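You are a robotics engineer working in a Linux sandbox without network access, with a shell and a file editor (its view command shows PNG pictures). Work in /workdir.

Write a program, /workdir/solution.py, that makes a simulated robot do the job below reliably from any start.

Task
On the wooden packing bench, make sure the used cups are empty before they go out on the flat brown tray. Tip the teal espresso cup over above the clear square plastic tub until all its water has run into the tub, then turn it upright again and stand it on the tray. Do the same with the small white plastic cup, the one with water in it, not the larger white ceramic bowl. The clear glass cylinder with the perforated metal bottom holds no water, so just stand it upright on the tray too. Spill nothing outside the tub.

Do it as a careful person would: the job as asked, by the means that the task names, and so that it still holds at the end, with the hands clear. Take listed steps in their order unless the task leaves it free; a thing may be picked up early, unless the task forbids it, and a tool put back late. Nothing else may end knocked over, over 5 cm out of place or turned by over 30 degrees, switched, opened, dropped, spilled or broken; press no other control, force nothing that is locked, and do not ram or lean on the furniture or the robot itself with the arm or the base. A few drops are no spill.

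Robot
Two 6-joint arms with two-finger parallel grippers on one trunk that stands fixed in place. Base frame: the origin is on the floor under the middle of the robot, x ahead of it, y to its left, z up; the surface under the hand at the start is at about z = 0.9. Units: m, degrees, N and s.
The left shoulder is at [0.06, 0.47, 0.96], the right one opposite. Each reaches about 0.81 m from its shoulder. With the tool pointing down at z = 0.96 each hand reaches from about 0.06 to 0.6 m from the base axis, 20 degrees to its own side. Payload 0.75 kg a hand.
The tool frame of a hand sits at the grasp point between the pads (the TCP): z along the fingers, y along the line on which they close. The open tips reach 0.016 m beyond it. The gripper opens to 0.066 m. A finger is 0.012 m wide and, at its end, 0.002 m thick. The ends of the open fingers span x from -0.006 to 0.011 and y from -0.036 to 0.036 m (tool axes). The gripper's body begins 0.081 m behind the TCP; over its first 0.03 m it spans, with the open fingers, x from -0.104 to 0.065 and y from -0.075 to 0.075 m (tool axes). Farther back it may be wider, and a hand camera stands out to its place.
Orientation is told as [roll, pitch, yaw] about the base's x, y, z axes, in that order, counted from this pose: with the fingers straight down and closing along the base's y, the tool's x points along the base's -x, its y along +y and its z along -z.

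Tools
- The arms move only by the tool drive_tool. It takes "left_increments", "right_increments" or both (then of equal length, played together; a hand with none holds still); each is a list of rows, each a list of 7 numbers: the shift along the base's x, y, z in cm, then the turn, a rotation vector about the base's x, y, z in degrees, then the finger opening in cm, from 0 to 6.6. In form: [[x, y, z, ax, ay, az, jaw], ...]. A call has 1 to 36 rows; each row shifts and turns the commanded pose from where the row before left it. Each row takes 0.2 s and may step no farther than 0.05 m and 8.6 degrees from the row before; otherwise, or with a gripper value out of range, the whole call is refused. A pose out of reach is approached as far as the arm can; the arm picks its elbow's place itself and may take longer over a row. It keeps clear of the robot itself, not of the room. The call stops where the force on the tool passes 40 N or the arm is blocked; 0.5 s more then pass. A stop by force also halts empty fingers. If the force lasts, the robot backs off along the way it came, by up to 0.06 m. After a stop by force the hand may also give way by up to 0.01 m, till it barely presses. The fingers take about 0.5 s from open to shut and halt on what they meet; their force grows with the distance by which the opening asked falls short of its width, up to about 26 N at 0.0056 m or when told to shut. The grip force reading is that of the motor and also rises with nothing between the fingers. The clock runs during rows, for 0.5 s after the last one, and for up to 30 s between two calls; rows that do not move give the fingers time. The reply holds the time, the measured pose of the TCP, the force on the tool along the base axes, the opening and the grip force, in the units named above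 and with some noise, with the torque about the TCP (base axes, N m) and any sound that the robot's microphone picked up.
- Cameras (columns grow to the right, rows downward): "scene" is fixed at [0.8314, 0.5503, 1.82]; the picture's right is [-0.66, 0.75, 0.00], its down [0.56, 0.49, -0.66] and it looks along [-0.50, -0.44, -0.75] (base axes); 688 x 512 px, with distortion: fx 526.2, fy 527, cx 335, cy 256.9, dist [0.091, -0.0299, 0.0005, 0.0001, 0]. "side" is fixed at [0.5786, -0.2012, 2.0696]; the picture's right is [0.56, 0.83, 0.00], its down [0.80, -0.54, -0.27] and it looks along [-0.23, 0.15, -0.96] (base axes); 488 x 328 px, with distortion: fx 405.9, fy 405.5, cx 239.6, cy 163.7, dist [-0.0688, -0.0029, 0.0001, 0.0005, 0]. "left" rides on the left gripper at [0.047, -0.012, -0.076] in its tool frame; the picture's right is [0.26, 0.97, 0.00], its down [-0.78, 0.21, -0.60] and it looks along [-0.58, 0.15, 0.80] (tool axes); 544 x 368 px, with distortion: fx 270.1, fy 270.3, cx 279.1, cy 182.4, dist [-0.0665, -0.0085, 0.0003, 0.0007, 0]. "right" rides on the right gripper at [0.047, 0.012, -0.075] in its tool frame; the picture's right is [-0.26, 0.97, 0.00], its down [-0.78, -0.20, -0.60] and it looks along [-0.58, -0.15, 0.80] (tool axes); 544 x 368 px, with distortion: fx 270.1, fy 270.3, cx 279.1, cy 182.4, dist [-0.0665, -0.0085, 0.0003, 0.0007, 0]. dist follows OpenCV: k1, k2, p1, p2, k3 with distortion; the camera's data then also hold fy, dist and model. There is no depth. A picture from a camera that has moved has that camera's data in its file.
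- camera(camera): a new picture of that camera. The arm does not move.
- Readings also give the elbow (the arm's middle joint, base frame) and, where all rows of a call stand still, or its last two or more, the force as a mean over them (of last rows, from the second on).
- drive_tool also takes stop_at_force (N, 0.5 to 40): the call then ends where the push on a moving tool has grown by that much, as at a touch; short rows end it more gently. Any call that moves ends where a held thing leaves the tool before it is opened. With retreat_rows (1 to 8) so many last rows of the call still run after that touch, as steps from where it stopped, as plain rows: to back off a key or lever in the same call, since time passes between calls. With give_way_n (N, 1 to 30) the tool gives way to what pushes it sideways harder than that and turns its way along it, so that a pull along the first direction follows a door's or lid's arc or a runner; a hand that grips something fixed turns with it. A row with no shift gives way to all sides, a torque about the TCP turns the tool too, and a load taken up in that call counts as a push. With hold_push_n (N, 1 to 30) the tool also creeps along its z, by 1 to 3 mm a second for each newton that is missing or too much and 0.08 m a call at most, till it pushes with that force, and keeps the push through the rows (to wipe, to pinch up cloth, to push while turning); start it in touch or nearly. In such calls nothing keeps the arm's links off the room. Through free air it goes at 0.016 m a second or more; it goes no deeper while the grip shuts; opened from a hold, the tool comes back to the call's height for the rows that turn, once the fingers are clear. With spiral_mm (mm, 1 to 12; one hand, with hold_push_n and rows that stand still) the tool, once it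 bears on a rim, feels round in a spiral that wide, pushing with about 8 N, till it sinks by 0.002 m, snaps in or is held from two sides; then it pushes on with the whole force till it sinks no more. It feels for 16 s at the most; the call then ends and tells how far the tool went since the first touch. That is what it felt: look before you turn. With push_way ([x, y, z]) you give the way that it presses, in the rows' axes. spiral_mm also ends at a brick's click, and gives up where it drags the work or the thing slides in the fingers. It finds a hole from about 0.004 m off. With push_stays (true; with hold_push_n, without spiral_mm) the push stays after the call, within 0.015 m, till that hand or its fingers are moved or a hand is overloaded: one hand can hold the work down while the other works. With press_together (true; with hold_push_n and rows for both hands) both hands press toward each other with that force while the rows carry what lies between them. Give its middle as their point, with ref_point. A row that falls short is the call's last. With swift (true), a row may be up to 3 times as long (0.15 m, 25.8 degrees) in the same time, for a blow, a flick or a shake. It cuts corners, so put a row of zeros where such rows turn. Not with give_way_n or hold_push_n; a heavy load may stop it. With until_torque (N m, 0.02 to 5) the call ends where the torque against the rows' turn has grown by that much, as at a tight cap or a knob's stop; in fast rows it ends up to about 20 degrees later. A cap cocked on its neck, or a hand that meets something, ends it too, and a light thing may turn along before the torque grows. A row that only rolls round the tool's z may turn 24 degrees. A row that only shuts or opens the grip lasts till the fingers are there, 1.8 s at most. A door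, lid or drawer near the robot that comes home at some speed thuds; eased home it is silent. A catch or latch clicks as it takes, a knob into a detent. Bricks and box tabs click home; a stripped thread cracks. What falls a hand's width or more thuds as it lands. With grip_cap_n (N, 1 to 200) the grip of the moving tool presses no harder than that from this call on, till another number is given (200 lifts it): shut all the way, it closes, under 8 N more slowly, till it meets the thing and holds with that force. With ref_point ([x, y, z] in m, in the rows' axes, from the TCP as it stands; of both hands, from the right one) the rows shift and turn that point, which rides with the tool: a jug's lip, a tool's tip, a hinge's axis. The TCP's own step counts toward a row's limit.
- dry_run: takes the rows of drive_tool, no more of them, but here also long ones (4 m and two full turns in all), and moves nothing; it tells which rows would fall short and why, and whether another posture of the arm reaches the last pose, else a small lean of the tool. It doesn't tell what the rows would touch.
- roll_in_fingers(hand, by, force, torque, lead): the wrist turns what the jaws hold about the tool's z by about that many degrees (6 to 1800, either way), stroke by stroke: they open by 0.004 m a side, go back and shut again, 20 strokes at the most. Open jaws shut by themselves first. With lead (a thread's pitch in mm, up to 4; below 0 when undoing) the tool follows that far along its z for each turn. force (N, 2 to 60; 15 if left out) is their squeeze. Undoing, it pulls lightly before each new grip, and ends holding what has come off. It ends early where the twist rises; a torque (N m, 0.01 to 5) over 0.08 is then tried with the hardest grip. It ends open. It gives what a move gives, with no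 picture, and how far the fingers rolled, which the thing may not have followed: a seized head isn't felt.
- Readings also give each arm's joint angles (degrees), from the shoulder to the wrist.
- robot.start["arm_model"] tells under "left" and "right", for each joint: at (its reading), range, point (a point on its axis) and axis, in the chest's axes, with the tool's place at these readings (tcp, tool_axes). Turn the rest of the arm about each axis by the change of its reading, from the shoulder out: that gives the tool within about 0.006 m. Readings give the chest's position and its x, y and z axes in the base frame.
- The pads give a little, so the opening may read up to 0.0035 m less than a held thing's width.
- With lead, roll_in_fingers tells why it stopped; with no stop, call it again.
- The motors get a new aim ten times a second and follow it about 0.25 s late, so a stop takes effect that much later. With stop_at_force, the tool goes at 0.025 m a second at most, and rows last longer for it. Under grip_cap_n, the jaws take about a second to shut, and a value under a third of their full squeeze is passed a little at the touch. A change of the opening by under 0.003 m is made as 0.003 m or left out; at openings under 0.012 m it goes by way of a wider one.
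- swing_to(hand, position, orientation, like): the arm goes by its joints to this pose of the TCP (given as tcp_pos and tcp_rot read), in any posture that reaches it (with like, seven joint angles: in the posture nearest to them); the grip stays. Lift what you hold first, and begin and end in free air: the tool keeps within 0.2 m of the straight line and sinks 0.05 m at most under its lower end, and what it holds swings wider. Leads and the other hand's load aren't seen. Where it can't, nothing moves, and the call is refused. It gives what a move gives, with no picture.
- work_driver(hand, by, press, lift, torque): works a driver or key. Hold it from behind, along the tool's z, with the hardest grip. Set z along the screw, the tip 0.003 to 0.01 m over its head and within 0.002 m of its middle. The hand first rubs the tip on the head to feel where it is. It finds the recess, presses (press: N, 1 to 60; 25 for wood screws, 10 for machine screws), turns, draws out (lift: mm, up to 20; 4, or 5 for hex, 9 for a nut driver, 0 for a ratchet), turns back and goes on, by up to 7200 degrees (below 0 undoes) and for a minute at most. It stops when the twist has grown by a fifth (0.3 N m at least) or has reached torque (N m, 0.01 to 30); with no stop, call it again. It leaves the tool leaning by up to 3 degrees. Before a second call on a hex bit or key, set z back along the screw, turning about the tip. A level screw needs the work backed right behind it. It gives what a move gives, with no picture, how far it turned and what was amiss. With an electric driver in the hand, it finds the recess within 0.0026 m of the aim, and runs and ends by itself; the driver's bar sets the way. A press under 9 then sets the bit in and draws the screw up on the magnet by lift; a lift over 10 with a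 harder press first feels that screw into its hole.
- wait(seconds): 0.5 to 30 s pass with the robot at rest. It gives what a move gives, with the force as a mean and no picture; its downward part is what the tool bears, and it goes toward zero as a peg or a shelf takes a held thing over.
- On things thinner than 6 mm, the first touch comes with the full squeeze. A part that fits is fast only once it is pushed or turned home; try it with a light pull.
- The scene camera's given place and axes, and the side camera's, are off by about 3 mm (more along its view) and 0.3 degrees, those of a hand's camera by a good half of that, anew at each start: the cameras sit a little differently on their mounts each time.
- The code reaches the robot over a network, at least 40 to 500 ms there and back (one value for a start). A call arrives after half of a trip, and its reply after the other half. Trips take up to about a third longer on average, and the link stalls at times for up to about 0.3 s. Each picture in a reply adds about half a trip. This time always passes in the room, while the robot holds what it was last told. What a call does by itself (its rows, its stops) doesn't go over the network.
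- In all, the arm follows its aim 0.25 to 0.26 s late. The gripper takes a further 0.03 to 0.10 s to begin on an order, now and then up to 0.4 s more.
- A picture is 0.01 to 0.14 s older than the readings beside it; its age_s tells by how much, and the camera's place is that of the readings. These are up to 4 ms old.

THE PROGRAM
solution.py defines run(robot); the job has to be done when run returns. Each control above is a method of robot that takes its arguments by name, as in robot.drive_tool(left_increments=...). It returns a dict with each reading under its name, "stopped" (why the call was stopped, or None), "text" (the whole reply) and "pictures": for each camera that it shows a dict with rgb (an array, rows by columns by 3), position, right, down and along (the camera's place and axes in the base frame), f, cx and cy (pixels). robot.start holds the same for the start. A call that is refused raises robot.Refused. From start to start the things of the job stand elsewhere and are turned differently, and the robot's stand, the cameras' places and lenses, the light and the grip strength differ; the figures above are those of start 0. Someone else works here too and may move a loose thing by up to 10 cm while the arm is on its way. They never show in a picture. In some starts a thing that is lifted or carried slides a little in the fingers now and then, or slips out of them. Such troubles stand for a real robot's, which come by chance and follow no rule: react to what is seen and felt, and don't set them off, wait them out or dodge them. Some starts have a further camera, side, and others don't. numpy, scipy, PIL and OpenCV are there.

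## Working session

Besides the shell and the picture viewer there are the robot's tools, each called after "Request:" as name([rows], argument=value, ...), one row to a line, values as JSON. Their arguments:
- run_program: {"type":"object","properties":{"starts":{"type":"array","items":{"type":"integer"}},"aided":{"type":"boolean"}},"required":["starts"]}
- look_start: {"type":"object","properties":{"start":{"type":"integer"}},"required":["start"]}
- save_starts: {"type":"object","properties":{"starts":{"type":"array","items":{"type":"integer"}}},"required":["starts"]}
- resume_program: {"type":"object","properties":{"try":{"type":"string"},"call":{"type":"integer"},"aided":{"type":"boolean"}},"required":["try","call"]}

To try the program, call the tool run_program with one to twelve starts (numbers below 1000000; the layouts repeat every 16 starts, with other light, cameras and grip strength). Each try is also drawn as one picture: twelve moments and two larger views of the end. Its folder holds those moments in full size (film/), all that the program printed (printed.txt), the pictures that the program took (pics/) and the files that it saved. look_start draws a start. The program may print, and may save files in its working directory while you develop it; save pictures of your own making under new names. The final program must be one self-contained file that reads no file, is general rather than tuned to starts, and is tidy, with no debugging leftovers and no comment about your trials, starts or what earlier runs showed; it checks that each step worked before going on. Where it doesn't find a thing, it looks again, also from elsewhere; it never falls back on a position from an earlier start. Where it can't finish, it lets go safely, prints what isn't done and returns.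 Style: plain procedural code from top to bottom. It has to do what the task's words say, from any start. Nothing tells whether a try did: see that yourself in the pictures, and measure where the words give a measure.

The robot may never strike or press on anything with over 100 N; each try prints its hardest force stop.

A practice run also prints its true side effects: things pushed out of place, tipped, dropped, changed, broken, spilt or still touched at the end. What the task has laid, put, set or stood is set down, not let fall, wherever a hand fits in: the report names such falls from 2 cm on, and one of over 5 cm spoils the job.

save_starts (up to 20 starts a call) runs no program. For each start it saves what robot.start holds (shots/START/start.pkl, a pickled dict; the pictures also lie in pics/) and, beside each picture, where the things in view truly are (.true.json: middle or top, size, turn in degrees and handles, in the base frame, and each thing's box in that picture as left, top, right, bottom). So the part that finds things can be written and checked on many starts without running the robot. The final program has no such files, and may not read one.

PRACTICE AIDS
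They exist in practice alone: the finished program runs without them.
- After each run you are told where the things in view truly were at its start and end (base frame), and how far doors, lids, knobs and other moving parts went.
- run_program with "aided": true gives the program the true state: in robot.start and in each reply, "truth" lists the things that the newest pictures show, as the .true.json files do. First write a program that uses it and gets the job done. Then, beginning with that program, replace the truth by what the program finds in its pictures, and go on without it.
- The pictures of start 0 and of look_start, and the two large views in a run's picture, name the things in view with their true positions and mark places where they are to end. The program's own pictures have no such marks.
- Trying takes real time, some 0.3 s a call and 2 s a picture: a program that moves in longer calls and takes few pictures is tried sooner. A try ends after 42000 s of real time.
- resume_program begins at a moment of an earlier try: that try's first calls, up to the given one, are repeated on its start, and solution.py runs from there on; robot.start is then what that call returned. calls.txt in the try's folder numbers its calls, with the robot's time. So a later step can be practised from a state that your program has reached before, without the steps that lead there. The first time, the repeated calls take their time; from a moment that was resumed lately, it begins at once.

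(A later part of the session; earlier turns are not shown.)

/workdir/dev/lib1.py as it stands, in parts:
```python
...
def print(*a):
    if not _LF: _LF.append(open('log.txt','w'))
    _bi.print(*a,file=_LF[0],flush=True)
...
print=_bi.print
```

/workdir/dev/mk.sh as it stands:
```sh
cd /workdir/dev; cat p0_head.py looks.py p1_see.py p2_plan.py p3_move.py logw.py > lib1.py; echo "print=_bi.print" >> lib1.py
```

```bash
cd /workdir && ls runs; ls runs/013*/ | head; d=$(ls -d runs/013*/* | head -1); ls $d | head -50; cat dev/dr.py; cat dev/lg.py; cat dev/em.py; cat dev/tp.py; cat dev/gl.py
```

```text
003_start0
004_start2
005_start2
006_start2
007_start7
008_start1
008_start14
008_start4
008_start9
009_start10
009_start11
009_start12
009_start13
009_start15
009_start16
009_start18
009_start23
009_start3
009_start5
009_start6
009_start8
010_start10
012_start0
012_start1
012_start10
012_start11
012_start12
012_start18
012_start2
012_start23
012_start3
012_start4
012_start8
012_start9
013_start0
013_start1
013_start10
013_start12
013_start18
013_start23
013_start3
013_start9
runs/013_start0/:
calls.txt
film
film.png
log.txt
moves.pkl
pics
printed.txt
snap_002_right_espfar.pkl
snap_003_scene_espfar.pkl
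runs/013_start0/calls.txt
# date the droplets round the tub
from data import *
from lib1 import *
import sys
def lg(im): return np.log(im.astype('f4')+8)[...,1:].mean(-1)
hp=lambda g:cv2.GaussianBlur(g,(0,0),.8)-cv2.GaussianBlur(g,(0,0),4)
ims=[]
for R in sorted(glob.glob(f'/workdir/runs/{sys.argv[1]}')):
  for cam in('scene',):
    S=list(snaps(f'_{cam}_',os.path.basename(R)))
    a=lg(cv2.imread(f'{R}/pics/000_{cam}.png')); G=[lg(d['pic']['rgb'][...,::-1]) for d in S]
    free=lambda g:~ndimage.binary_dilation(np.abs(cv2.GaussianBlur(g-a,(0,0),2.5))>.45,iterations=9)
    F=[free(g) for g in G]; D=[hp(g)-hp(a) for g in G]
    v=S[-1]['pic']; W=S[-1]['W']; W0=S[0]['W']
    ok=np.zeros(a.shape,'u1'); P=lambda p:np.stack(project(v,p),-1).round().astype('i4')
    c=W['tub'][:3,3]; pts=c+circle(.25,0,48); pts[:,0]=np.maximum(pts[:,0],W['tray'][0,3]-.13); cv2.fillPoly(ok,[P(pts)],1)
    cv2.fillConvexPoly(ok,cv2.convexHull(P(np.vstack([c+circle(.085),c+circle(.105,.095)]))),0)
    cv2.fillConvexPoly(ok,P(apply(W['tray'],np.array([[1,1,0],[1,-1,0],[-1,-1,0],[-1,1,0]])*[.155,.2,0])),0)
    for w in (W,W0):
        for n in VESSELS:
            if n in w: cv2.fillConvexPoly(ok,cv2.convexHull(P(np.vstack([w[n][:3,3]+circle(.07),w[n][:3,3]+circle(.06,-.05)]))),0)
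    ok=(ok>0)&F[-1]; sd=1.48*np.median(abs(D[-1][ok])); th=max(4*sd,.022)
    Df=(D[-1]+D[-2])/2; m=ok&(abs(Df)>th)
    dist=np.linalg.norm(c-v['position']); area=(dist/v['f']*1e3)**2/abs((c-v['position'])[2]/dist)
    out=[]; first=np.full(a.shape,len(S)-1)
    for k in range(len(S)-1,-1,-1):
        has=(D[k]*np.sign(Df)>.5*abs(Df))&F[k]; 
        if k==len(S)-1: alive=m.copy()
        alive&=has|~F[k]; first[alive&has]=k
    print(os.path.basename(R),'sd %.3f total mm2 %.0f'%(sd,m.sum()*area),' '.join(f"{d['tag']}@{d['r']['time_s']:.0f}:{(m&(first<=k)).sum()*area:.0f}" for k,d in enumerate(S) if re.search('mid|end|whifar|espleft|hover|whileft|glafar|final',d['tag'])))
# measured minus commanded pose after every call
from data import *
from lib1 import *
import sys,collections
A=collections.defaultdict(list)
for R in sorted(glob.glob(f'/workdir/runs/{sys.argv[1]}')):
    s=int(R.split('start')[1]); 
    M=pickle.load(open(R+'/moves.pkl','rb')); aim={h:shift(.3,y,1.16)@DOWN for h,y in(('left',.47),('right',-.47))}
    tags={round(d['r']['time_s'],1):d['tag'] for d in snaps('.',os.path.basename(R))}
    for m in M:
        for h in SHOULDER:
            for row in m['k'].get(h+'_increments',[]):
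                aim[h][:3,3]+=np.array(row[:3])/100; aim[h][:3,:3]=Rotation.from_rotvec(row[3:6],degrees=True).as_matrix()@aim[h][:3,:3]
            if h+'_increments' not in m['k']: continue
            T=tool_pose({'reading':m['r']},h)
            if m['r']['stopped'] or 'out of reach' in m['r']['text']: aim[h]=T; continue
            t=tags.get(round(m['r']['time_s'],1))
            if t: A[t].append([*(T-aim[h])[:3,3]*1e3,np.degrees(Rotation.from_matrix(T[:3,:3]@aim[h][:3,:3].T).magnitude())])
for k,v in A.items(): v=np.array(v); print(k,len(v),'mean',v.mean(0).round(1),'sd',v.std(0).round(1),'max',abs(v).max(0).round(0))
from train import *
rows=[]
for pat,n,h in eval(sys.argv[2]):
    r=[]
    for R in sorted(glob.glob(f'/workdir/runs/{sys.argv[1]}')):
        ds=list(snaps(pat,os.path.basename(R)))
        if not ds: r.append(np.zeros((SZ,SZ,3),'u1')) if 'SZ' in dir() else None; continue
        d=ds[-1]; SZ=min(240,1900//len(glob.glob(f'/workdir/runs/{sys.argv[1]}')))
        p=d['W'][n][:3,3] if d['r'][d['cam']+'_finger_gap' if d['cam'] in SHOULDER else 'right_finger_gap']>.01 else (tool_pose({'reading':d['r']},'right')@np.linalg.inv(d['extra']['hold']))[:3,3]
        u,v=project(d['pic'],p)
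        im=cv2.resize(cv2.getRectSubPix(np.ascontiguousarray(d['pic']['rgb'][...,::-1]),(h,h),(float(u),float(v))),(SZ,SZ),interpolation=cv2.INTER_CUBIC)
        if d['cam'] in SHOULDER: im=im[::-1,::-1].copy()
        cv2.putText(im,R.split('start')[1]+' '+d['tag'],(4,16),0,.5,(0,255,0),2); r.append(im)
    rows.append(np.hstack(r))
w=max(r.shape[1] for r in rows)
cv2.imwrite('m1.png',np.vstack([np.pad(r,((0,0),(0,w-r.shape[1]),(0,0))) for r in rows]))
from data import *
from lib1 import *
import sys,time
S=[int(a) for a in sys.argv[1:]] or range(16)
def reach(h,T): return np.linalg.norm(T[...,:3,3]-HAND*T[...,:3,2]-SHOULDER[h],axis=-1).max()
for s,d,W in shots():
    if s not in S: continue
    t0=time.time(); out=[]
    todo=list(VESSELS)
    for n in VESSELS:
        todo.remove(n); h=hand_for(W[n]); full=n!='glass'; kf=best_spots(todo,W)
        hold,lip=plan_pinch(h,n,W,full,kf); O={k:v for k,v in W.items() if k!=n}; G=W[n]@hold
        sl=np.degrees(np.arccos(-hold[2,2])); txt=f"{n[:3]} sl{sl:.0f} pick r{reach(h,G@shift(z=-.08)):.2f} c{clearance(G,hand_balls(JAW_AJAR),O)*1e3:.0f}"
        if full:
            c,path,E=plan_pour(h,n,hold,lip,O); txt+=f" pour{lip} {c:.0f} r{max(reach(h,path),reach(h,E)):.3f} c{clearance(path,loaded_balls(n,hold),O).min()*1e3:.0f}"
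        c,P=plan_stand(h,n,hold,O,kf); W[n]=P@np.linalg.inv(hold)
        m=TRAY_HALF-abs(local(W['tray'],W[n][:3,3])[:2])-VESSELS[n]['foot']
        out.append(txt+f" stand {c:.0f} r{reach(h,shift(z=.03)@P):.3f} c{clearance(P,loaded_balls(n,hold,JAW_AJAR),O)*1e3:.0f} m{m.min()*1e3:.0f}")
    print(s,' | '.join(out),'%.1fs'%(time.time()-t0))
from train import *
cams=sys.argv[1].split(','); E={n:[] for n in LOOKS}; t=time.time()
for s,d,W in shots():
    if len(sys.argv)>2 and s not in map(int,sys.argv[2:]): continue
    vs=[as_view(c,d['pictures'][c]) for c in cams]; T={}
    for n in LOOKS:
        F=find(n,vs if n in VESSELS else [v for v in vs if not v['on_hand']],(.45,0),(.21,.66),T)
        if F is None: print(s,n,'not found'); continue
        T[n]=F; e=(F-W[n])[:2,3]*1e3; per={'tray':180,'tub':90,'espresso cup':360}.get(n)
        a=(bearing(F[:3,0])-bearing(W[n][:3,0])+per/2)%per-per/2 if per else 0
        E[n].append([np.linalg.norm(e),abs(a)])
        if np.linalg.norm(e)>20 or abs(a)>(15 if per==360 else 6): print(s,n,e.round(),round(a),F[:2,3].round(2))
print(cams,'%.0fs'%(time.time()-t))
for n in E: print(' ',n,len(E[n]),np.percentile(E[n],[50,90,100],axis=0).T.round().tolist())
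```

```bash
cd /workdir; cat dev/data.py; sed -n 1,60p dev/train.py; grep -v truth runs/013_start0/log.txt | cut -c1-200 | tail -32; grep -n -A8 "left the tool" runs/009_start12/log.txt | cut -c1-260
```

```text
import pickle,glob,json,re,os,numpy as np,builtins
from lib1 import from_truth
def shots():
    for s in sorted(int(x) for x in os.listdir('/workdir/shots')):
        d=pickle.load(open(f'/workdir/shots/{s}/start.pkl','rb'))
        ts={}
        for c in d['pictures']:
            j=json.load(open(f'/workdir/shots/{s}/pics/000_{c}.true.json'))
            for t in (j if isinstance(j,list) else j['things']): ts[t['name']]=t
        yield s,d,from_truth(ts.values())
def snaps(pat,runs='00[89]_*'):
    for f in sorted(glob.glob(f'/workdir/runs/{runs}/snap_*.pkl')):
        if re.search(pat,os.path.basename(f)):
            d=pickle.load(open(f,'rb')); d['f']=f[14:]; d['W']=from_truth(d['seen'].values()); yield d
from data import *
from lib1 import *
import sys,time
PL={"espresso cup":[(0.056,0.029,0.029),(0.004,0.022,0.022)],"white cup":[(0.045,0.031,0.031),(0.004,0.024,0.024)],"glass":[(0.085,0.034,0.034),(0.004,0.034,0.034)],
"tub":[(0.095,TUB_HALF,TUB_CORNER),(0.003,TUB_FOOT_HALF,TUB_CORNER)],"tray":[(0.014,TRAY_HALF,0.02)]}
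TERMS=[('line','on'),('edge','on'),('wood','in'),('wood','round'),('misty','in'),('white','in'),('white','round'),('grey','in'),('teal','in'),('teal','on'),('brown','in'),('brown','round'),('lilac','in'),('lilac','on'),('lilac','round'),('white','on'),('grey','on')]
def feats(n,v,grid,yaw,dz=0):
    CELL=CELLS[n]
    rows,cols=(fft.fftfreq(s,1/s)*CELL for s in grid.shape[:2]); t=((rows[:,None]+1j*cols)*np.exp(-1j*np.radians(yaw)))[None]
    out=[]
    for h,half,c in PL[n]:
        M=layers(v,grid,BENCH+h+dz); d=box_distance(np.stack([t.real,t.imag],-1),half,c)/CELL
        for l,r in TERMS: out.append(fft.ifft2(fft.fft2(M[l].astype('c8'))*fft.fft2(stencil(l,r,d)[0]).conj()).real)
    return np.stack(out,-1)
def mkgrid(c,hx,hy,CELL=.0025):
    nx,ny=(fft.next_fast_len(int(2*h/CELL)) for h in(hx,hy))
    return np.stack(np.meshgrid((np.arange(nx)-nx//2)*CELL+c[0],(np.arange(ny)-ny//2)*CELL+c[1],indexing='ij'),-1)
def V(p): return dict(p,wood=wood_tone(p))
def masked(d):
    v=as_view(d['cam'],d['pic'])
    if d['cam']=='right' and d.get('extra') and d['r']['right_finger_gap']<.01:
        C=tool_pose({'reading':d['r']},'right')@np.linalg.inv(d['extra']['hold']); o=outline(d['extra']['name'])
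        o=(o-o.mean(0))*1.25+o.mean(0)
        v['rgb']=cv2.fillConvexPoly(v['rgb'].copy(),cv2.convexHull(np.stack(project(v,apply(C,o)),-1).astype('i4')),0)
    return v
def inview(v,p,m=0):
    u,w=project(v,p); return m<u<v['rgb'].shape[1]-m and m<w<v['rgb'].shape[0]-m
def cases(n):
    for s,d,W in shots():
        for c in('scene','side','left','right'):
            if n in W and (c=='scene' or s<32) and inview(d['pictures'][c],W[n][:3,3],10) and c not in SHOULDER: yield f'{s}{c}',V(d['pictures'][c]),W,None,.022
    pat={'espresso cup':'right_esp(far|near|left)|(scene|side)_final','white cup':'right_whi(far|near|left)|(scene|side)_final','glass':'left_gl.*(far|near|left)|(scene|side)_final','tub':'(scene|side)_(tubhover|tublow|entry|whinear)','tray':'(scene|side)_(g|tra)?above'}[n]
    for d in snaps(pat,RUNS):
        if int(d['f'][:3])<8 or n not in d['W'] or (n in VESSELS and [t for k,t in d['seen'].items() if k==n][0]['tilt']>10): continue
        yield d['f'][1:-4].replace('/snap','').replace('start',''),masked(d),d['W'],d['W'][n][:2,3],.022
RUNS='0[01][3-9]_*'
if __name__=='__main__':
  n=sys.argv[1]; D=[]
  for tag,v,W,c,tol in cases(n):
    g=mkgrid((.45,0),.36+.08*(n=='tray'),.8,CELLS[n]) if c is None else mkgrid(c,*[.13+np.max(PL[n][0][1])+.02]*2,CELLS[n])
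    d=np.linalg.norm(g-W[n][:2,3],axis=-1); dz=0
    if v.get('on_hand'):
        Z_=np.arange(-20,17,4)/1e3; dz=Z_[(match(n,[v],g,np.zeros(1),Z_)[0,:,0]*(d<.025)).max((1,2)).argmax()]
    F=feats(n,v,g,bearing(W[n][:3,0]),dz)
    if v.get('on_hand'): F[...,len(TERMS):]=F[...,len(TERMS):]
    ok=(np.min([np.linalg.norm(g-S[:2],axis=-1) for S in SHOULDER.values()],0)<.68)&(g[...,0]>.24)&(g[...,0]<.68)&(abs(g[...,1])<.66) if c is None else d<.13
    if n!='espresso cup' and n in VESSELS and 'espresso cup' in W: ok&=np.linalg.norm(g-W['espresso cup'][:2,3],axis=-1)>.05
    if n=='glass' and 'white cup' in W: ok&=np.linalg.norm(g-W['white cup'][:2,3],axis=-1)>.05
    neg=ok&(d>.035)
    k=F[...,0]+F[...,1]+F[...,-len(TERMS)]+F[...,1-len(TERMS)]; k=k+(F[...,[4,5,9,10]].sum(-1) if n!='tray' else F[...,10])*.3
    neg&=(k>np.percentile(k[neg],85))|(np.random.rand(*k.shape)<.02)
    D.append((tag,F[d<tol].astype('f2'),(g-W[n][:2,3])[d<tol].astype('f4'),F[neg].astype('f2'),g[neg].astype('f4')))
  pickle.dump(D,open(f'/tmp/F_{n[:3]}.pkl','wb'))
31 espnear rows2 t 26.4 right [0.3021, -0.2407, 1.0076] [-11.3, -44.2, -50.9] F [-6.0, -12.1, -0.5] gap 0.066 0.1 [62.6, 11.9, 0.0, 96.2, -34.1, 102.2, 120.0]  
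35 espfar rows7 t 28.8 right [0.3255, -0.2787, 0.9747] [-12.9, -44.4, -48.8] F [7.1, 13.8, -1.0] gap 0.0341 0.9 [57.0, 10.8, 0.0, 104.8, -36.5, 93.5, 118.6]  
39 espnear rows6 t 31.0 right [0.3359, -0.296, 0.9758] [-8.8, -44.6, -50.0] F [-4.9, -6.6, -0.7] gap 0.0341 0.0 [55.0, 7.4, 0.0, 109.0, -39.1, 88.9, 118.5] stopped in row 6 (right hand): the force on 
40 espnear rows7 t 33.0 right [0.3376, -0.2925, 1.0444] [-11.1, -44.8, -48.8] F [2.1, 0.8, -8.2] gap 0.0341 0.2 [54.9, 4.5, 0.0, 99.1, -39.5, 100.1, 109.5]  
41 espnear rows2 t 34.0 right [0.3084, -0.2568, 1.0116] [-10.1, -44.3, -44.5] F [1.3, 0.3, 5.3] gap 0.066 0.1 [62.4, 6.7, 0.0, 102.5, -37.7, 96.6, 115.3]  
45 espfar rows7 t 36.4 right [0.3338, -0.2981, 0.9755] [-12.7, -44.4, -43.2] F [6.3, 14.7, -0.2] gap 0.0341 0.2 [55.5, 6.6, 0.0, 110.5, -39.9, 88.1, 114.4]  
49 espnear rows6 t 38.6 right [0.3478, -0.3147, 0.976] [-9.0, -45.7, -43.6] F [-1.0, -5.5, 0.2] gap 0.0341 0.2 [53.0, 3.9, 0.0, 114.2, -43.5, 83.3, 114.2] stopped in row 6 (right hand): the force on t
50 espnear rows7 t 40.6 right [0.349, -0.3115, 1.0464] [-10.8, -45.4, -42.7] F [3.8, 1.1, -7.6] gap 0.0341 0.1 [53.0, 0.3, 0.0, 104.3, -42.7, 94.2, 104.3]  
51 espnear rows18 t 44.9 right [0.418, -0.398, 1.0082] [1.3, -29.2, 74.8] F [-12.8, 1.7, -3.7] gap 0.066 0.1 [-3.9, -2.1, 0.0, 107.5, 30.4, 72.5, -87.9]  
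55 whifar rows6 t 47.1 right [0.4265, -0.3779, 0.9802] [0.9, -29.0, 75.3] F [-0.2, -0.3, 5.3] gap 0.0341 0.0 [-0.4, 0.8, 0.0, 109.5, 31.1, 66.2, -87.9]  
59 whinear rows6 t 49.2 right [0.4319, -0.3575, 0.9454] [0.9, -29.1, 75.1] F [0.6, -1.2, 6.1] gap 0.0341 0.0 [3.0, 4.4, 0.0, 112.3, 32.9, 59.2, -88.6]  
63 whiat rows1 t 50.6 right [0.4322, -0.3567, 0.9452] [0.9, -29.2, 75.1] F [0.3, -1.7, 7.4] gap 0.0026 26.2 [3.0, 4.4, 0.0, 112.3, 33.1, 59.1, -88.7]  
64 whiat rows15 t 54.2 right [0.4913, -0.1258, 1.0509] [1.0, -28.9, 59.1] F [2.2, 0.6, 5.7] gap 0.0026 25.4 [34.0, 21.3, 0.0, 67.3, 13.9, 65.9, -28.1]  
68 tubhover rows15 t 58.2 right [0.478, -0.0843, 0.9811] [-17.1, 9.9, 123.9] F [18.6, 20.3, 3.2] gap 0.0026 26.0 [47.3, 34.1, 0.0, 57.1, -13.7, 74.5, -76.2]  
72 tublow rows19 t 62.9 right [0.4617, -0.0814, 1.0293] [-36.5, 37.4, 116.8] F [-8.0, -17.2, -3.8] gap 0.0026 26.1 [59.2, 28.3, 0.0, 69.3, -50.6, 71.3, -58.0]  
76 whimid rows15 t 66.9 right [0.4597, -0.0747, 1.0397] [-71.9, 59.8, 89.7] F [0.7, 0.6, 5.0] gap 0.0026 25.6 [65.0, 33.7, 0.0, 77.0, -84.6, 78.6, -41.6]  
77 whimid rows3 t 68.1 right [0.4596, -0.0746, 1.0387] [-71.8, 59.9, 89.7] F [-0.8, -5.4, 3.1] gap 0.0026 26.1 [65.0, 33.8, 0.0, 77.0, -84.6, 78.6, -41.6]  
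81 whiend rows23 t 73.6 right [0.493, -0.1225, 1.049] [1.8, -26.4, 59.1] F [20.4, 15.7, 6.7] gap 0.0026 26.2 [34.3, 23.9, 0.0, 62.7, 13.2, 70.3, -27.2]  
82 whiend rows13 t 76.8 right [0.3447, 0.049, 0.9759] [0.9, -28.7, 48.3] F [-8.0, -19.5, -4.3] gap 0.0026 25.7 [63.4, 29.8, 0.0, 67.8, -7.8, 54.6, 17.7]  
86 traabove rows7 t 79.2 right [0.3465, 0.0548, 0.9539] [1.3, -30.4, 48.1] F [2.1, 1.6, 14.2] gap 0.0026 25.2 [63.6, 30.9, 0.0, 70.8, -8.6, 48.9, 19.0]  
87 traabove rows1 t 81.0 right [0.3467, 0.0548, 0.954] [1.3, -30.4, 48.1] F [-2.1, -4.0, -0.8] gap 0.0336 0.0 [63.5, 30.9, 0.0, 70.8, -8.7, 48.9, 19.0]  
88 traabove rows6 t 82.8 right [0.3465, 0.0514, 0.9987] [0.0, -27.5, 48.5] F [-3.9, -9.8, -6.8] gap 0.0336 0.0 [63.5, 30.9, 0.0, 61.1, -7.8, 61.5, 17.1]  
92 whileft rows15 t 86.8 right [0.3016, -0.4658, 1.1571] [0.5, 1.9, -0.4] F [-2.1, 0.6, -9.1] gap 0.0336 0.0 [0.6, -18.1, 0.0, 90.0, 0.5, 110.0, 1.2]  
93 whileft rows6 t 88.7 left [0.3968, 0.4899, 1.0655] [-0.1, -10.4, 9.5] F [1.3, -1.3, 6.9] gap 0.066 0.1 [-2.7, -10.9, 0.0, 101.6, -1.2, 79.0, 6.9]  
97 glafar rows6 t 90.8 left [0.4101, 0.4942, 1.0252] [0.2, -10.6, 10.1] F [2.4, -1.4, 7.5] gap 0.0341 0.1 [-3.2, -7.9, 0.0, 106.3, -1.5, 71.1, 7.3]  
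101 glanear rows6 t 93.0 left [0.4142, 0.4952, 0.9854] [0.1, -10.6, 10.0] F [2.7, -1.3, 6.8] gap 0.0341 0.1 [-3.3, -5.5, 0.0, 111.5, -1.5, 63.6, 7.2]  
105 glaat rows1 t 94.4 left [0.4144, 0.4951, 0.9847] [0.2, -10.5, 10.0] F [-1.4, -0.7, 6.9] gap 0.0043 26.1 [-3.3, -5.4, 0.0, 111.5, -1.5, 63.5, 7.2]  
106 glaat rows14 t 97.8 left [0.3051, 0.2381, 1.0191] [-0.1, -9.4, -37.5] F [-6.1, 8.3, -4.5] gap 0.0043 25.9 [44.0, -9.4, 0.0, 109.0, -1.0, 71.2, 6.7]  
110 traabove rows7 t 100.2 left [0.3094, 0.2333, 0.9881] [-0.3, -10.7, -37.6] F [4.3, -4.3, 18.9] gap 0.0043 26.1 [44.0, -7.9, 0.0, 113.5, -1.0, 63.7, 6.7]  
111 traabove rows1 t 101.2 left [0.3083, 0.2347, 0.984] [-0.2, -10.5, -37.6] F [0.8, -0.8, 7.0] gap 0.0343 0.0 [44.0, -7.8, 0.0, 114.2, -1.0, 63.2, 6.7]  
112 traabove rows6 t 102.9 left [0.3089, 0.2337, 1.0436] [0.1, -8.4, -37.5] F [1.2, -0.1, -9.7] gap 0.0343 0.0 [44.1, -8.4, 0.0, 103.0, -1.0, 77.0, 6.7]  
116 glaleft rows8 t 105.5 left [0.2997, 0.4679, 1.157] [0.1, 0.6, 0.2] F [-7.7, -2.1, -11.8] gap 0.0343 0.1 [0.6, -19.3, 0.0, 91.1, 0.0, 108.9, 0.7]  
27:43 gcarry rows10 t 75.1 left [0.3997, 0.1733, 1.0421] [0.9, -29.9, 6.4] F [-0.6, 0.2, -0.7] gap 0.0 16.1 [52.2, 7.0, 0.0, 89.8, -27.5, 69.7, 65.4] stopped in row 10 (left hand): the held thing left the tool; the commanded pose is now the measured one ['stop
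28-      truth glass [0.387, 0.182, 0.946] -47.0 0 [0.904, 0.989]
```

```bash
cd /workdir/dev && cat zs.py; sh mk.sh; python3 tp.py; ls ../runs/013_start0 | sed 's/snap_//' | tr '\n' ' '
```

```text
from train import *
ims=[]
n={'e':'espresso cup','w':'white cup','g':'glass'}[sys.argv[1]]
for d in list(snaps(sys.argv[3],sys.argv[2])):
    if len(ims)>=24: break
    v=as_view(d['cam'],d['pic']); P=d['W'][n]; t=time.time()
    F=find(n,[v],P[:2,3],(.05,.05),{},.66,rises=np.arange(-21,19,3)/1e3); t=time.time()-t
    im=np.ascontiguousarray(v['rgb'][...,::-1])
    if F is None: print(d['f'],'none'); F=P
    sc=match(n,[v],mkgrid(F[:2,3],.06,.06),np.zeros(1),[F[2,3]-P[2,3]]).max()
    print(d['f'][4:-4].replace('snap_',''),((F-P)[:3,3]*1e3).round(),'%.2f'%sc,'%.3f'%t, round(wrap(bearing(F[:3,0])-bearing(P[:3,0]))) if n[0]=='e' else '')
    for c in (circle(LOOKS[n][0][1],0,30),circle(LOOKS[n][1][1],-VESSELS[n]['height']+.004,30)):
        for x,y in zip(*project(v,apply(F,c))): cv2.circle(im,(int(x),int(y)),1,(0,255,0),-1)
    u,w=project(v,F[:3,3]-[0,0,.015]); ims.append(cv2.resize(cv2.getRectSubPix(im,(230,230),(float(u),float(w))),(236,236))[::-1,::-1])
while len(ims)%8: ims.append(0*ims[0])
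cv2.imwrite('m1.png',np.vstack([np.hstack(ims[i:i+8]) for i in range(0,len(ims),8)]))
0 esp sl46 pick r0.48 c36 pour90 5 r0.553 c17 stand 7 r0.546 c35 m69 | whi sl30 pick r0.32 c150 pour120 4 r0.566 c22 stand 5 r0.512 c33 m38 | gla sl10 pick r0.43 c312 stand 3 r0.399 c123 m49 0.3s
1 esp sl31 pick r0.41 c33 pour120 12 r0.571 c15 stand 5 r0.528 c41 m41 | whi sl30 pick r0.40 c35 pour120 4 r0.556 c22 stand 5 r0.459 c38 m38 | gla sl10 pick r0.47 c336 stand 4 r0.537 c122 m49 0.3s
2 esp sl31 pick r0.37 c92 pour120 7 r0.513 c19 stand 5 r0.527 c52 m54 | whi sl30 pick r0.38 c38 pour120 3 r0.528 c22 stand 4 r0.450 c35 m53 | gla sl10 pick r0.52 c269 stand 4 r0.514 c104 m49 0.3s
3 esp sl31 pick r0.54 c34 pour120 7 r0.556 c19 stand 10 r0.572 c31 m41 | whi sl30 pick r0.44 c76 pour120 3 r0.539 c22 stand 5 r0.512 c34 m38 | gla sl10 pick r0.43 c300 stand 4 r0.515 c100 m49 0.2s
4 esp sl31 pick r0.32 c96 pour120 9 r0.573 c19 stand 5 r0.528 c49 m41 | whi sl30 pick r0.44 c88 pour120 4 r0.555 c22 stand 5 r0.462 c33 m38 | gla sl10 pick r0.52 c310 stand 4 r0.537 c123 m49 0.3s
5 esp sl31 pick r0.32 c81 pour120 8 r0.545 c19 stand 5 r0.525 c37 m68 | whi sl30 pick r0.39 c96 pour120 3 r0.525 c22 stand 4 r0.436 c35 m38 | gla sl10 pick r0.42 c289 stand 4 r0.514 c93 m49 0.2s
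6 esp sl31 pick r0.28 c83 pour120 8 r0.519 c18 stand 4 r0.485 c51 m57 | whi sl30 pick r0.33 c37 pour120 3 r0.461 c22 stand 4 r0.442 c40 m53 | gla sl10 pick r0.36 c336 stand 4 r0.486 c90 m49 0.3s
7 esp sl46 pick r0.24 c130 pour90 6 r0.550 c21 stand 26 r0.580 c11 m24 | whi sl45 pick r0.36 c66 pour120 4 r0.557 c14 stand 7 r0.545 c30 m38 | gla sl10 pick r0.42 c229 stand 3 r0.411 c109 m49 0.2s
8 esp sl31 pick r0.44 c80 pour120 5 r0.521 c20 stand 7 r0.550 c32 m54 | whi sl30 pick r0.27 c36 pour120 3 r0.468 c22 stand 4 r0.468 c38 m53 | gla sl10 pick r0.38 c321 stand 3 r0.454 c106 m49 0.3s
9 esp sl31 pick r0.32 c113 pour120 5 r0.505 c19 stand 7 r0.552 c37 m41 | whi sl30 pick r0.44 c35 pour120 3 r0.487 c22 stand 5 r0.512 c37 m38 | gla sl10 pick r0.50 c328 stand 4 r0.515 c100 m49 0.2s
10 esp sl31 pick r0.43 c38 pour120 5 r0.504 c20 stand 5 r0.525 c47 m54 | whi sl30 pick r0.36 c40 pour120 3 r0.521 c22 stand 4 r0.420 c35 m53 | gla sl10 pick r0.51 c276 stand 4 r0.512 c118 m49 0.3s
11 esp sl31 pick r0.46 c42 pour120 10 r0.577 c19 stand 11 r0.567 c28 m24 | whi sl30 pick r0.35 c70 pour120 4 r0.560 c22 stand 6 r0.525 c33 m38 | gla sl10 pick r0.37 c314 stand 3 r0.399 c130 m49 0.2s
12 esp sl31 pick r0.29 c130 pour120 8 r0.527 c18 stand 5 r0.519 c36 m57 | whi sl30 pick r0.33 c35 pour120 3 r0.468 c22 stand 4 r0.481 c43 m53 | gla sl10 pick r0.39 c250 stand 3 r0.454 c91 m49 0.2s
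13 esp sl31 pick r0.32 c93 pour120 8 r0.545 c19 stand 6 r0.535 c38 m69 | whi sl30 pick r0.43 c50 pour120 3 r0.529 c22 stand 4 r0.441 c39 m53 | gla sl10 pick r0.50 c255 stand 6 r0.547 c96 m37 0.2s
14 esp sl31 pick r0.34 c58 pour120 7 r0.517 c18 stand 5 r0.517 c66 m57 | whi sl30 pick r0.38 c39 pour120 3 r0.469 c22 stand 4 r0.468 c41 m53 | gla sl10 pick r0.46 c251 stand 4 r0.514 c89 m49 0.3s
15 esp sl31 pick r0.36 c63 pour120 7 r0.556 c20 stand 12 r0.572 c49 m24 | whi sl30 pick r0.38 c35 pour120 3 r0.537 c22 stand 8 r0.542 c29 m24 | gla sl10 pick r0.39 c258 stand 3 r0.399 c126 m49 0.2s
calls.txt film film.png log.txt moves.pkl pics printed.txt 002_right_espfar.pkl 003_scene_espfar.pkl 004_side_espfar.pkl 006_right_espnear.pkl 007_scene_espnear.pkl 008_side_espnear.pkl 012_right_espfar.pkl 013_scene_espfar.pkl 014_side_espfar.pkl 016_right_espnear.pkl 017_scene_espnear.pkl 018_side_espnear.pkl 022_right_espfar.pkl 023_scene_espfar.pkl 024_side_espfar.pkl 026_right_espnear.pkl 027_scene_espnear.pkl 028_side_espnear.pkl 032_right_espfar.pkl 033_scene_espfar.pkl 034_side_espfar.pkl 036_right_espnear.pkl 037_scene_espnear.pkl 038_side_espnear.pkl 042_right_espfar.pkl 043_scene_espfar.pkl 044_side_espfar.pkl 046_right_espnear.pkl 047_scene_espnear.pkl 048_side_espnear.pkl 052_right_whifar.pkl 053_scene_whifar.pkl 054_side_whifar.pkl 056_right_whinear.pkl 057_scene_whinear.pkl 058_side_whinear.pkl 060_right_whiat.pkl 061_scene_whiat.pkl 062_side_whiat.pkl 065_right_tubhover.pkl 066_scene_tubhover.pkl 067_side_tubhover.pkl 069_right_tublow.pkl 070_scene_tublow.pkl 071_side_tublow.pkl 073_right_whimid.pkl 074_scene_whimid.pkl 075_side_whimid.pkl 078_right_whiend.pkl 079_scene_whiend.pkl 080_side_whiend.pkl 083_right_traabove.pkl 084_scene_traabove.pkl 085_side_traabove.pkl 089_right_whileft.pkl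 090_scene_whileft.pkl 091_side_whileft.pkl 094_left_glafar.pkl 095_scene_glafar.pkl 096_side_glafar.pkl 098_left_glanear.pkl 099_scene_glanear.pkl 100_side_glanear.pkl 102_left_glaat.pkl 103_scene_glaat.pkl 104_side_glaat.pkl 107_left_traabove.pkl 108_scene_traabove.pkl 109_side_traabove.pkl 113_left_glaleft.pkl 114_scene_glaleft.pkl 115_side_glaleft.pkl 117_scene_final.pkl 118_side_final.pkl solution.py 
```

```bash
cd /workdir/dev && head -22 ../runs/013_start0/log.txt | cut -c1-230; echo; head -24 ../runs/013_start23/log.txt | cut -c1-230; python3 - <<'E'
import cv2,pickle,numpy as np,glob
ims=[]
for R in ('013_start0','013_start23'):
    fs=sorted(glob.glob(f'/workdir/runs/{R}/snap_*_right_esp*.pkl'))[:3]
    ims.append(np.hstack([pickle.load(open(f,'rb'))['pic']['rgb'][::-1,::-1,::-1] for f in fs])); print(fs)
cv2.imwrite('m1.png',np.vstack(ims))
E
```

```text
1  rows12 t 3.1 right [0.2849, -0.201, 1.0044] [-12.3, -44.8, -52.6] F [-5.5, -14.5, -3.1] gap 0.066 0.0 [66.6, 18.6, 0.0, 87.4, -31.5, 108.1, 123.6]  
5 espfar rows6 t 5.4 right [0.2952, -0.2255, 0.9749] [-14.2, -45.9, -51.0] F [5.4, 15.8, 1.7] gap 0.0341 0.3 [64.2, 18.1, 0.0, 94.9, -32.5, 102.3, 124.4]  
      truth espresso cup [0.282, -0.256, 0.928] 97.0 0 [0.9, 0.956]
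9 espnear rows6 t 7.6 right [0.3025, -0.2446, 0.9761] [-10.1, -45.4, -52.1] F [-4.2, -10.3, -3.0] gap 0.0341 0.1 [62.7, 13.6, 0.0, 100.7, -34.5, 97.4, 124.5] stopped in row 6 (right hand): the force on the tool passed its limit at
      truth espresso cup [0.291, -0.275, 0.928] 97.0 0 [0.9, 0.956]
10 espnear rows7 t 9.6 right [0.3035, -0.2411, 1.0451] [-12.4, -46.0, -50.7] F [2.2, 0.7, -8.1] gap 0.0341 0.0 [62.7, 11.2, 0.0, 90.7, -36.2, 109.0, 116.3]  
11 espnear rows2 t 10.7 right [0.286, -0.2017, 1.0081] [-11.3, -44.7, -53.7] F [-5.8, -13.7, -1.0] gap 0.066 0.0 [66.4, 18.2, 0.0, 87.1, -31.6, 108.3, 123.8]  
15 espfar rows7 t 13.1 right [0.3033, -0.2438, 0.9748] [-13.1, -44.9, -51.8] F [5.5, 15.8, -0.1] gap 0.0341 0.2 [61.8, 15.2, 0.0, 98.6, -33.1, 99.3, 123.5]  
19 espnear rows6 t 15.2 right [0.3128, -0.2626, 0.9762] [-8.6, -44.6, -52.4] F [-3.7, -7.9, -1.1] gap 0.0338 0.1 [60.2, 10.8, 0.0, 104.2, -35.7, 94.0, 123.1] stopped in row 6 (right hand): the force on the tool passed its limit at
      truth espresso cup [0.302, -0.294, 0.928] 99.0 0 [0.9, 0.956]
20 espnear rows7 t 17.2 right [0.3139, -0.2599, 1.0466] [-11.0, -45.1, -50.8] F [1.3, 1.7, -8.2] gap 0.0341 0.1 [60.2, 8.0, 0.0, 94.2, -37.1, 105.7, 114.4]  
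21 espnear rows2 t 18.8 right [0.2938, -0.2225, 1.0077] [-11.5, -44.6, -52.7] F [-5.2, -12.9, -2.1] gap 0.066 0.1 [64.4, 15.0, 0.0, 91.9, -32.7, 105.4, 122.2]  
25 espfar rows7 t 21.2 right [0.3158, -0.2641, 0.9754] [-13.3, -44.7, -49.8] F [6.2, 14.5, 0.1] gap 0.0341 0.1 [59.2, 12.6, 0.0, 102.3, -35.1, 96.2, 120.5]  
29 espnear rows6 t 23.3 right [0.325, -0.2804, 0.9762] [-8.9, -44.7, -50.5] F [-2.1, -7.7, -0.4] gap 0.0341 0.0 [57.7, 8.8, 0.0, 107.1, -37.8, 91.2, 120.3] stopped in row 6 (right hand): the force on the tool passed its limit at 4
      truth espresso cup [0.313, -0.311, 0.928] 100.0 1 [0.899, 0.958]
30 espnear rows7 t 25.3 right [0.3264, -0.2753, 1.0452] [-10.8, -44.7, -49.4] F [1.9, 1.5, -9.2] gap 0.0341 0.1 [57.7, 6.1, 0.0, 96.9, -38.3, 102.5, 111.6]  
31 espnear rows2 t 26.4 right [0.3021, -0.2407, 1.0076] [-11.3, -44.2, -50.9] F [-6.0, -12.1, -0.5] gap 0.066 0.1 [62.6, 11.9, 0.0, 96.2, -34.1, 102.2, 120.0]  
35 espfar rows7 t 28.8 right [0.3255, -0.2787, 0.9747] [-12.9, -44.4, -48.8] F [7.1, 13.8, -1.0] gap 0.0341 0.9 [57.0, 10.8, 0.0, 104.8, -36.5, 93.5, 118.6]  
39 espnear rows6 t 31.0 right [0.3359, -0.296, 0.9758] [-8.8, -44.6, -50.0] F [-4.9, -6.6, -0.7] gap 0.0341 0.0 [55.0, 7.4, 0.0, 109.0, -39.1, 88.9, 118.5] stopped in row 6 (right hand): the force on the tool passed its limit at 4
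      truth espresso cup [0.324, -0.33, 0.928] 98.0 0 [0.9, 0.956]
40 espnear rows7 t 33.0 right [0.3376, -0.2925, 1.0444] [-11.1, -44.8, -48.8] F [2.1, 0.8, -8.2] gap 0.0341 0.2 [54.9, 4.5, 0.0, 99.1, -39.5, 100.1, 109.5]  
41 espnear rows2 t 34.0 right [0.3084, -0.2568, 1.0116] [-10.1, -44.3, -44.5] F [1.3, 0.3, 5.3] gap 0.066 0.1 [62.4, 6.7, 0.0, 102.5, -37.7, 96.6, 115.3]  

1  rows13 t 3.3 right [0.274, -0.3171, 1.0105] [-11.4, -44.8, 78.4] F [-1.9, -1.0, 7.0] gap 0.0659 0.0 [10.0, -38.2, 0.0, 144.3, 46.1, 52.1, -85.9]  
5 espfar rows6 t 5.4 right [0.2892, -0.2868, 0.9851] [-11.8, -45.2, 78.7] F [0.3, -2.3, 8.0] gap 0.034 0.0 [18.8, -30.5, 0.0, 145.3, 50.8, 40.0, -87.9]  
9 espnear rows6 t 7.6 right [0.3016, -0.2634, 0.9563] [-11.0, -44.9, 77.8] F [-3.5, -6.2, 6.5] gap 0.034 0.6 [24.4, -22.2, 0.0, 145.6, 58.7, 31.2, -94.0]  
13 espat rows1 t 8.9 right [0.3018, -0.2624, 0.9566] [-11.2, -45.3, 78.0] F [-1.4, -2.2, 7.2] gap 0.0078 33.0 [24.5, -22.1, 0.0, 145.6, 59.6, 31.1, -94.9]  
      truth espresso cup [0.338, -0.272, 0.933] -17.0 9 [0.896, 0.969]
14 espat rows14 t 12.3 right [0.3975, -0.0809, 1.0545] [-9.7, -44.4, 111.9] F [-11.6, -9.3, -2.5] gap 0.0057 32.8 [34.8, 15.6, 0.0, 81.6, 43.9, 66.1, -85.7]  
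      truth espresso cup [0.434, -0.064, 1.026] 24.0 10 [0.989, 1.063]
18 tubhover rows14 t 16.1 right [0.4077, -0.0975, 0.9941] [-3.7, -2.4, 158.4] F [11.5, 11.0, 4.4] gap 0.0057 32.9 [45.6, 29.8, 0.0, 59.8, 3.6, 87.9, -112.9]  
      truth espresso cup [0.437, -0.067, 0.971] 75.0 35 [0.929, 1.014]
22 tublow rows20 t 21.0 right [0.4098, -0.1022, 0.9927] [0.6, 28.3, -179.8] F [11.9, 17.2, 1.1] gap 0.0057 32.8 [55.4, 19.1, 0.0, 81.6, -25.8, 65.1, -116.7]  
      truth espresso cup [0.435, -0.062, 0.98] 94.0 66 [0.934, 1.026]
26 espmid rows14 t 24.9 right [0.4116, -0.1045, 1.0344] [9.2, 60.2, -172.0] F [8.7, 15.9, -1.7] gap 0.0057 33.3 [64.5, 14.3, 0.0, 96.0, -66.9, 60.7, -87.2]  
      truth espresso cup [0.437, -0.059, 1.038] 90.0 98 [0.994, 1.081]
27 espmid rows3 t 26.1 right [0.4113, -0.1045, 1.0346] [9.3, 60.3, -171.8] F [8.2, 14.8, -2.3] gap 0.0057 33.0 [64.6, 14.2, 0.0, 96.0, -67.0, 60.8, -87.2]  
31 espend rows22 t 31.4 right [0.3995, -0.0753, 1.0601] [-7.5, -43.9, 111.1] F [19.1, 13.2, 3.4] gap 0.0057 33.1 [35.2, 17.6, 0.0, 77.3, 42.8, 69.3, -82.9]  
      truth espresso cup [0.435, -0.058, 1.031] 24.0 8 [0.995, 1.066]
32 espend rows12 t 34.4 right [0.4368, 0.1053, 0.9886] [-11.0, -44.4, 54.2] F [3.0, 4.8, 7.1] gap 0.0057 33.0 [61.4, 45.0, 0.0, 45.3, -21.4, 48.6, 19.8]  
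      truth espresso cup [0.471, 0.083, 0.969] -36.0 14 [0.928, 1.009]
36 traabove rows7 t 36.8 right [0.4377, 0.1073, 0.9578] [-11.9, -45.3, 55.6] F [5.3, 14.4, 12.2] gap 0.0057 33.1 [61.4, 45.5, 0.0, 50.7, -24.2, 42.2, 22.6]  
      truth espresso cup [0.472, 0.086, 0.939] -35.0 15 [0.898, 0.98]
37 traabove rows1 t 37.7 right [0.437, 0.1058, 0.9526] [-11.6, -44.7, 55.1] F [-1.6, -2.8, 3.8] gap 0.0335 0.3 [61.4, 45.5, 0.0, 51.4, -24.2, 42.1, 23.1]  
      truth espresso cup [0.473, 0.087, 0.938] -23.0 13 [0.899, 0.976]
38 traabove rows6 t 39.5 right [0.4374, 0.1053, 1.0191] [-11.3, -44.2, 54.5] F [-15.8, -30.4, -7.7] gap 0.0335 0.1 [61.3, 46.0, 0.0, 37.4, -19.5, 55.3, 16.5]  
      truth espresso cup [0.477, 0.092, 0.932] -18.0 0 [0.904, 0.96]
['/workdir/runs/013_start0/snap_002_right_espfar.pkl', '/workdir/runs/013_start0/snap_006_right_espnear.pkl', '/workdir/runs/013_start0/snap_012_right_espfar.pkl']
['/workdir/runs/013_start23/snap_002_right_espfar.pkl', '/workdir/runs/013_start23/snap_006_right_espnear.pkl', '/workdir/runs/013_start23/snap_010_right_espat.pkl']
```

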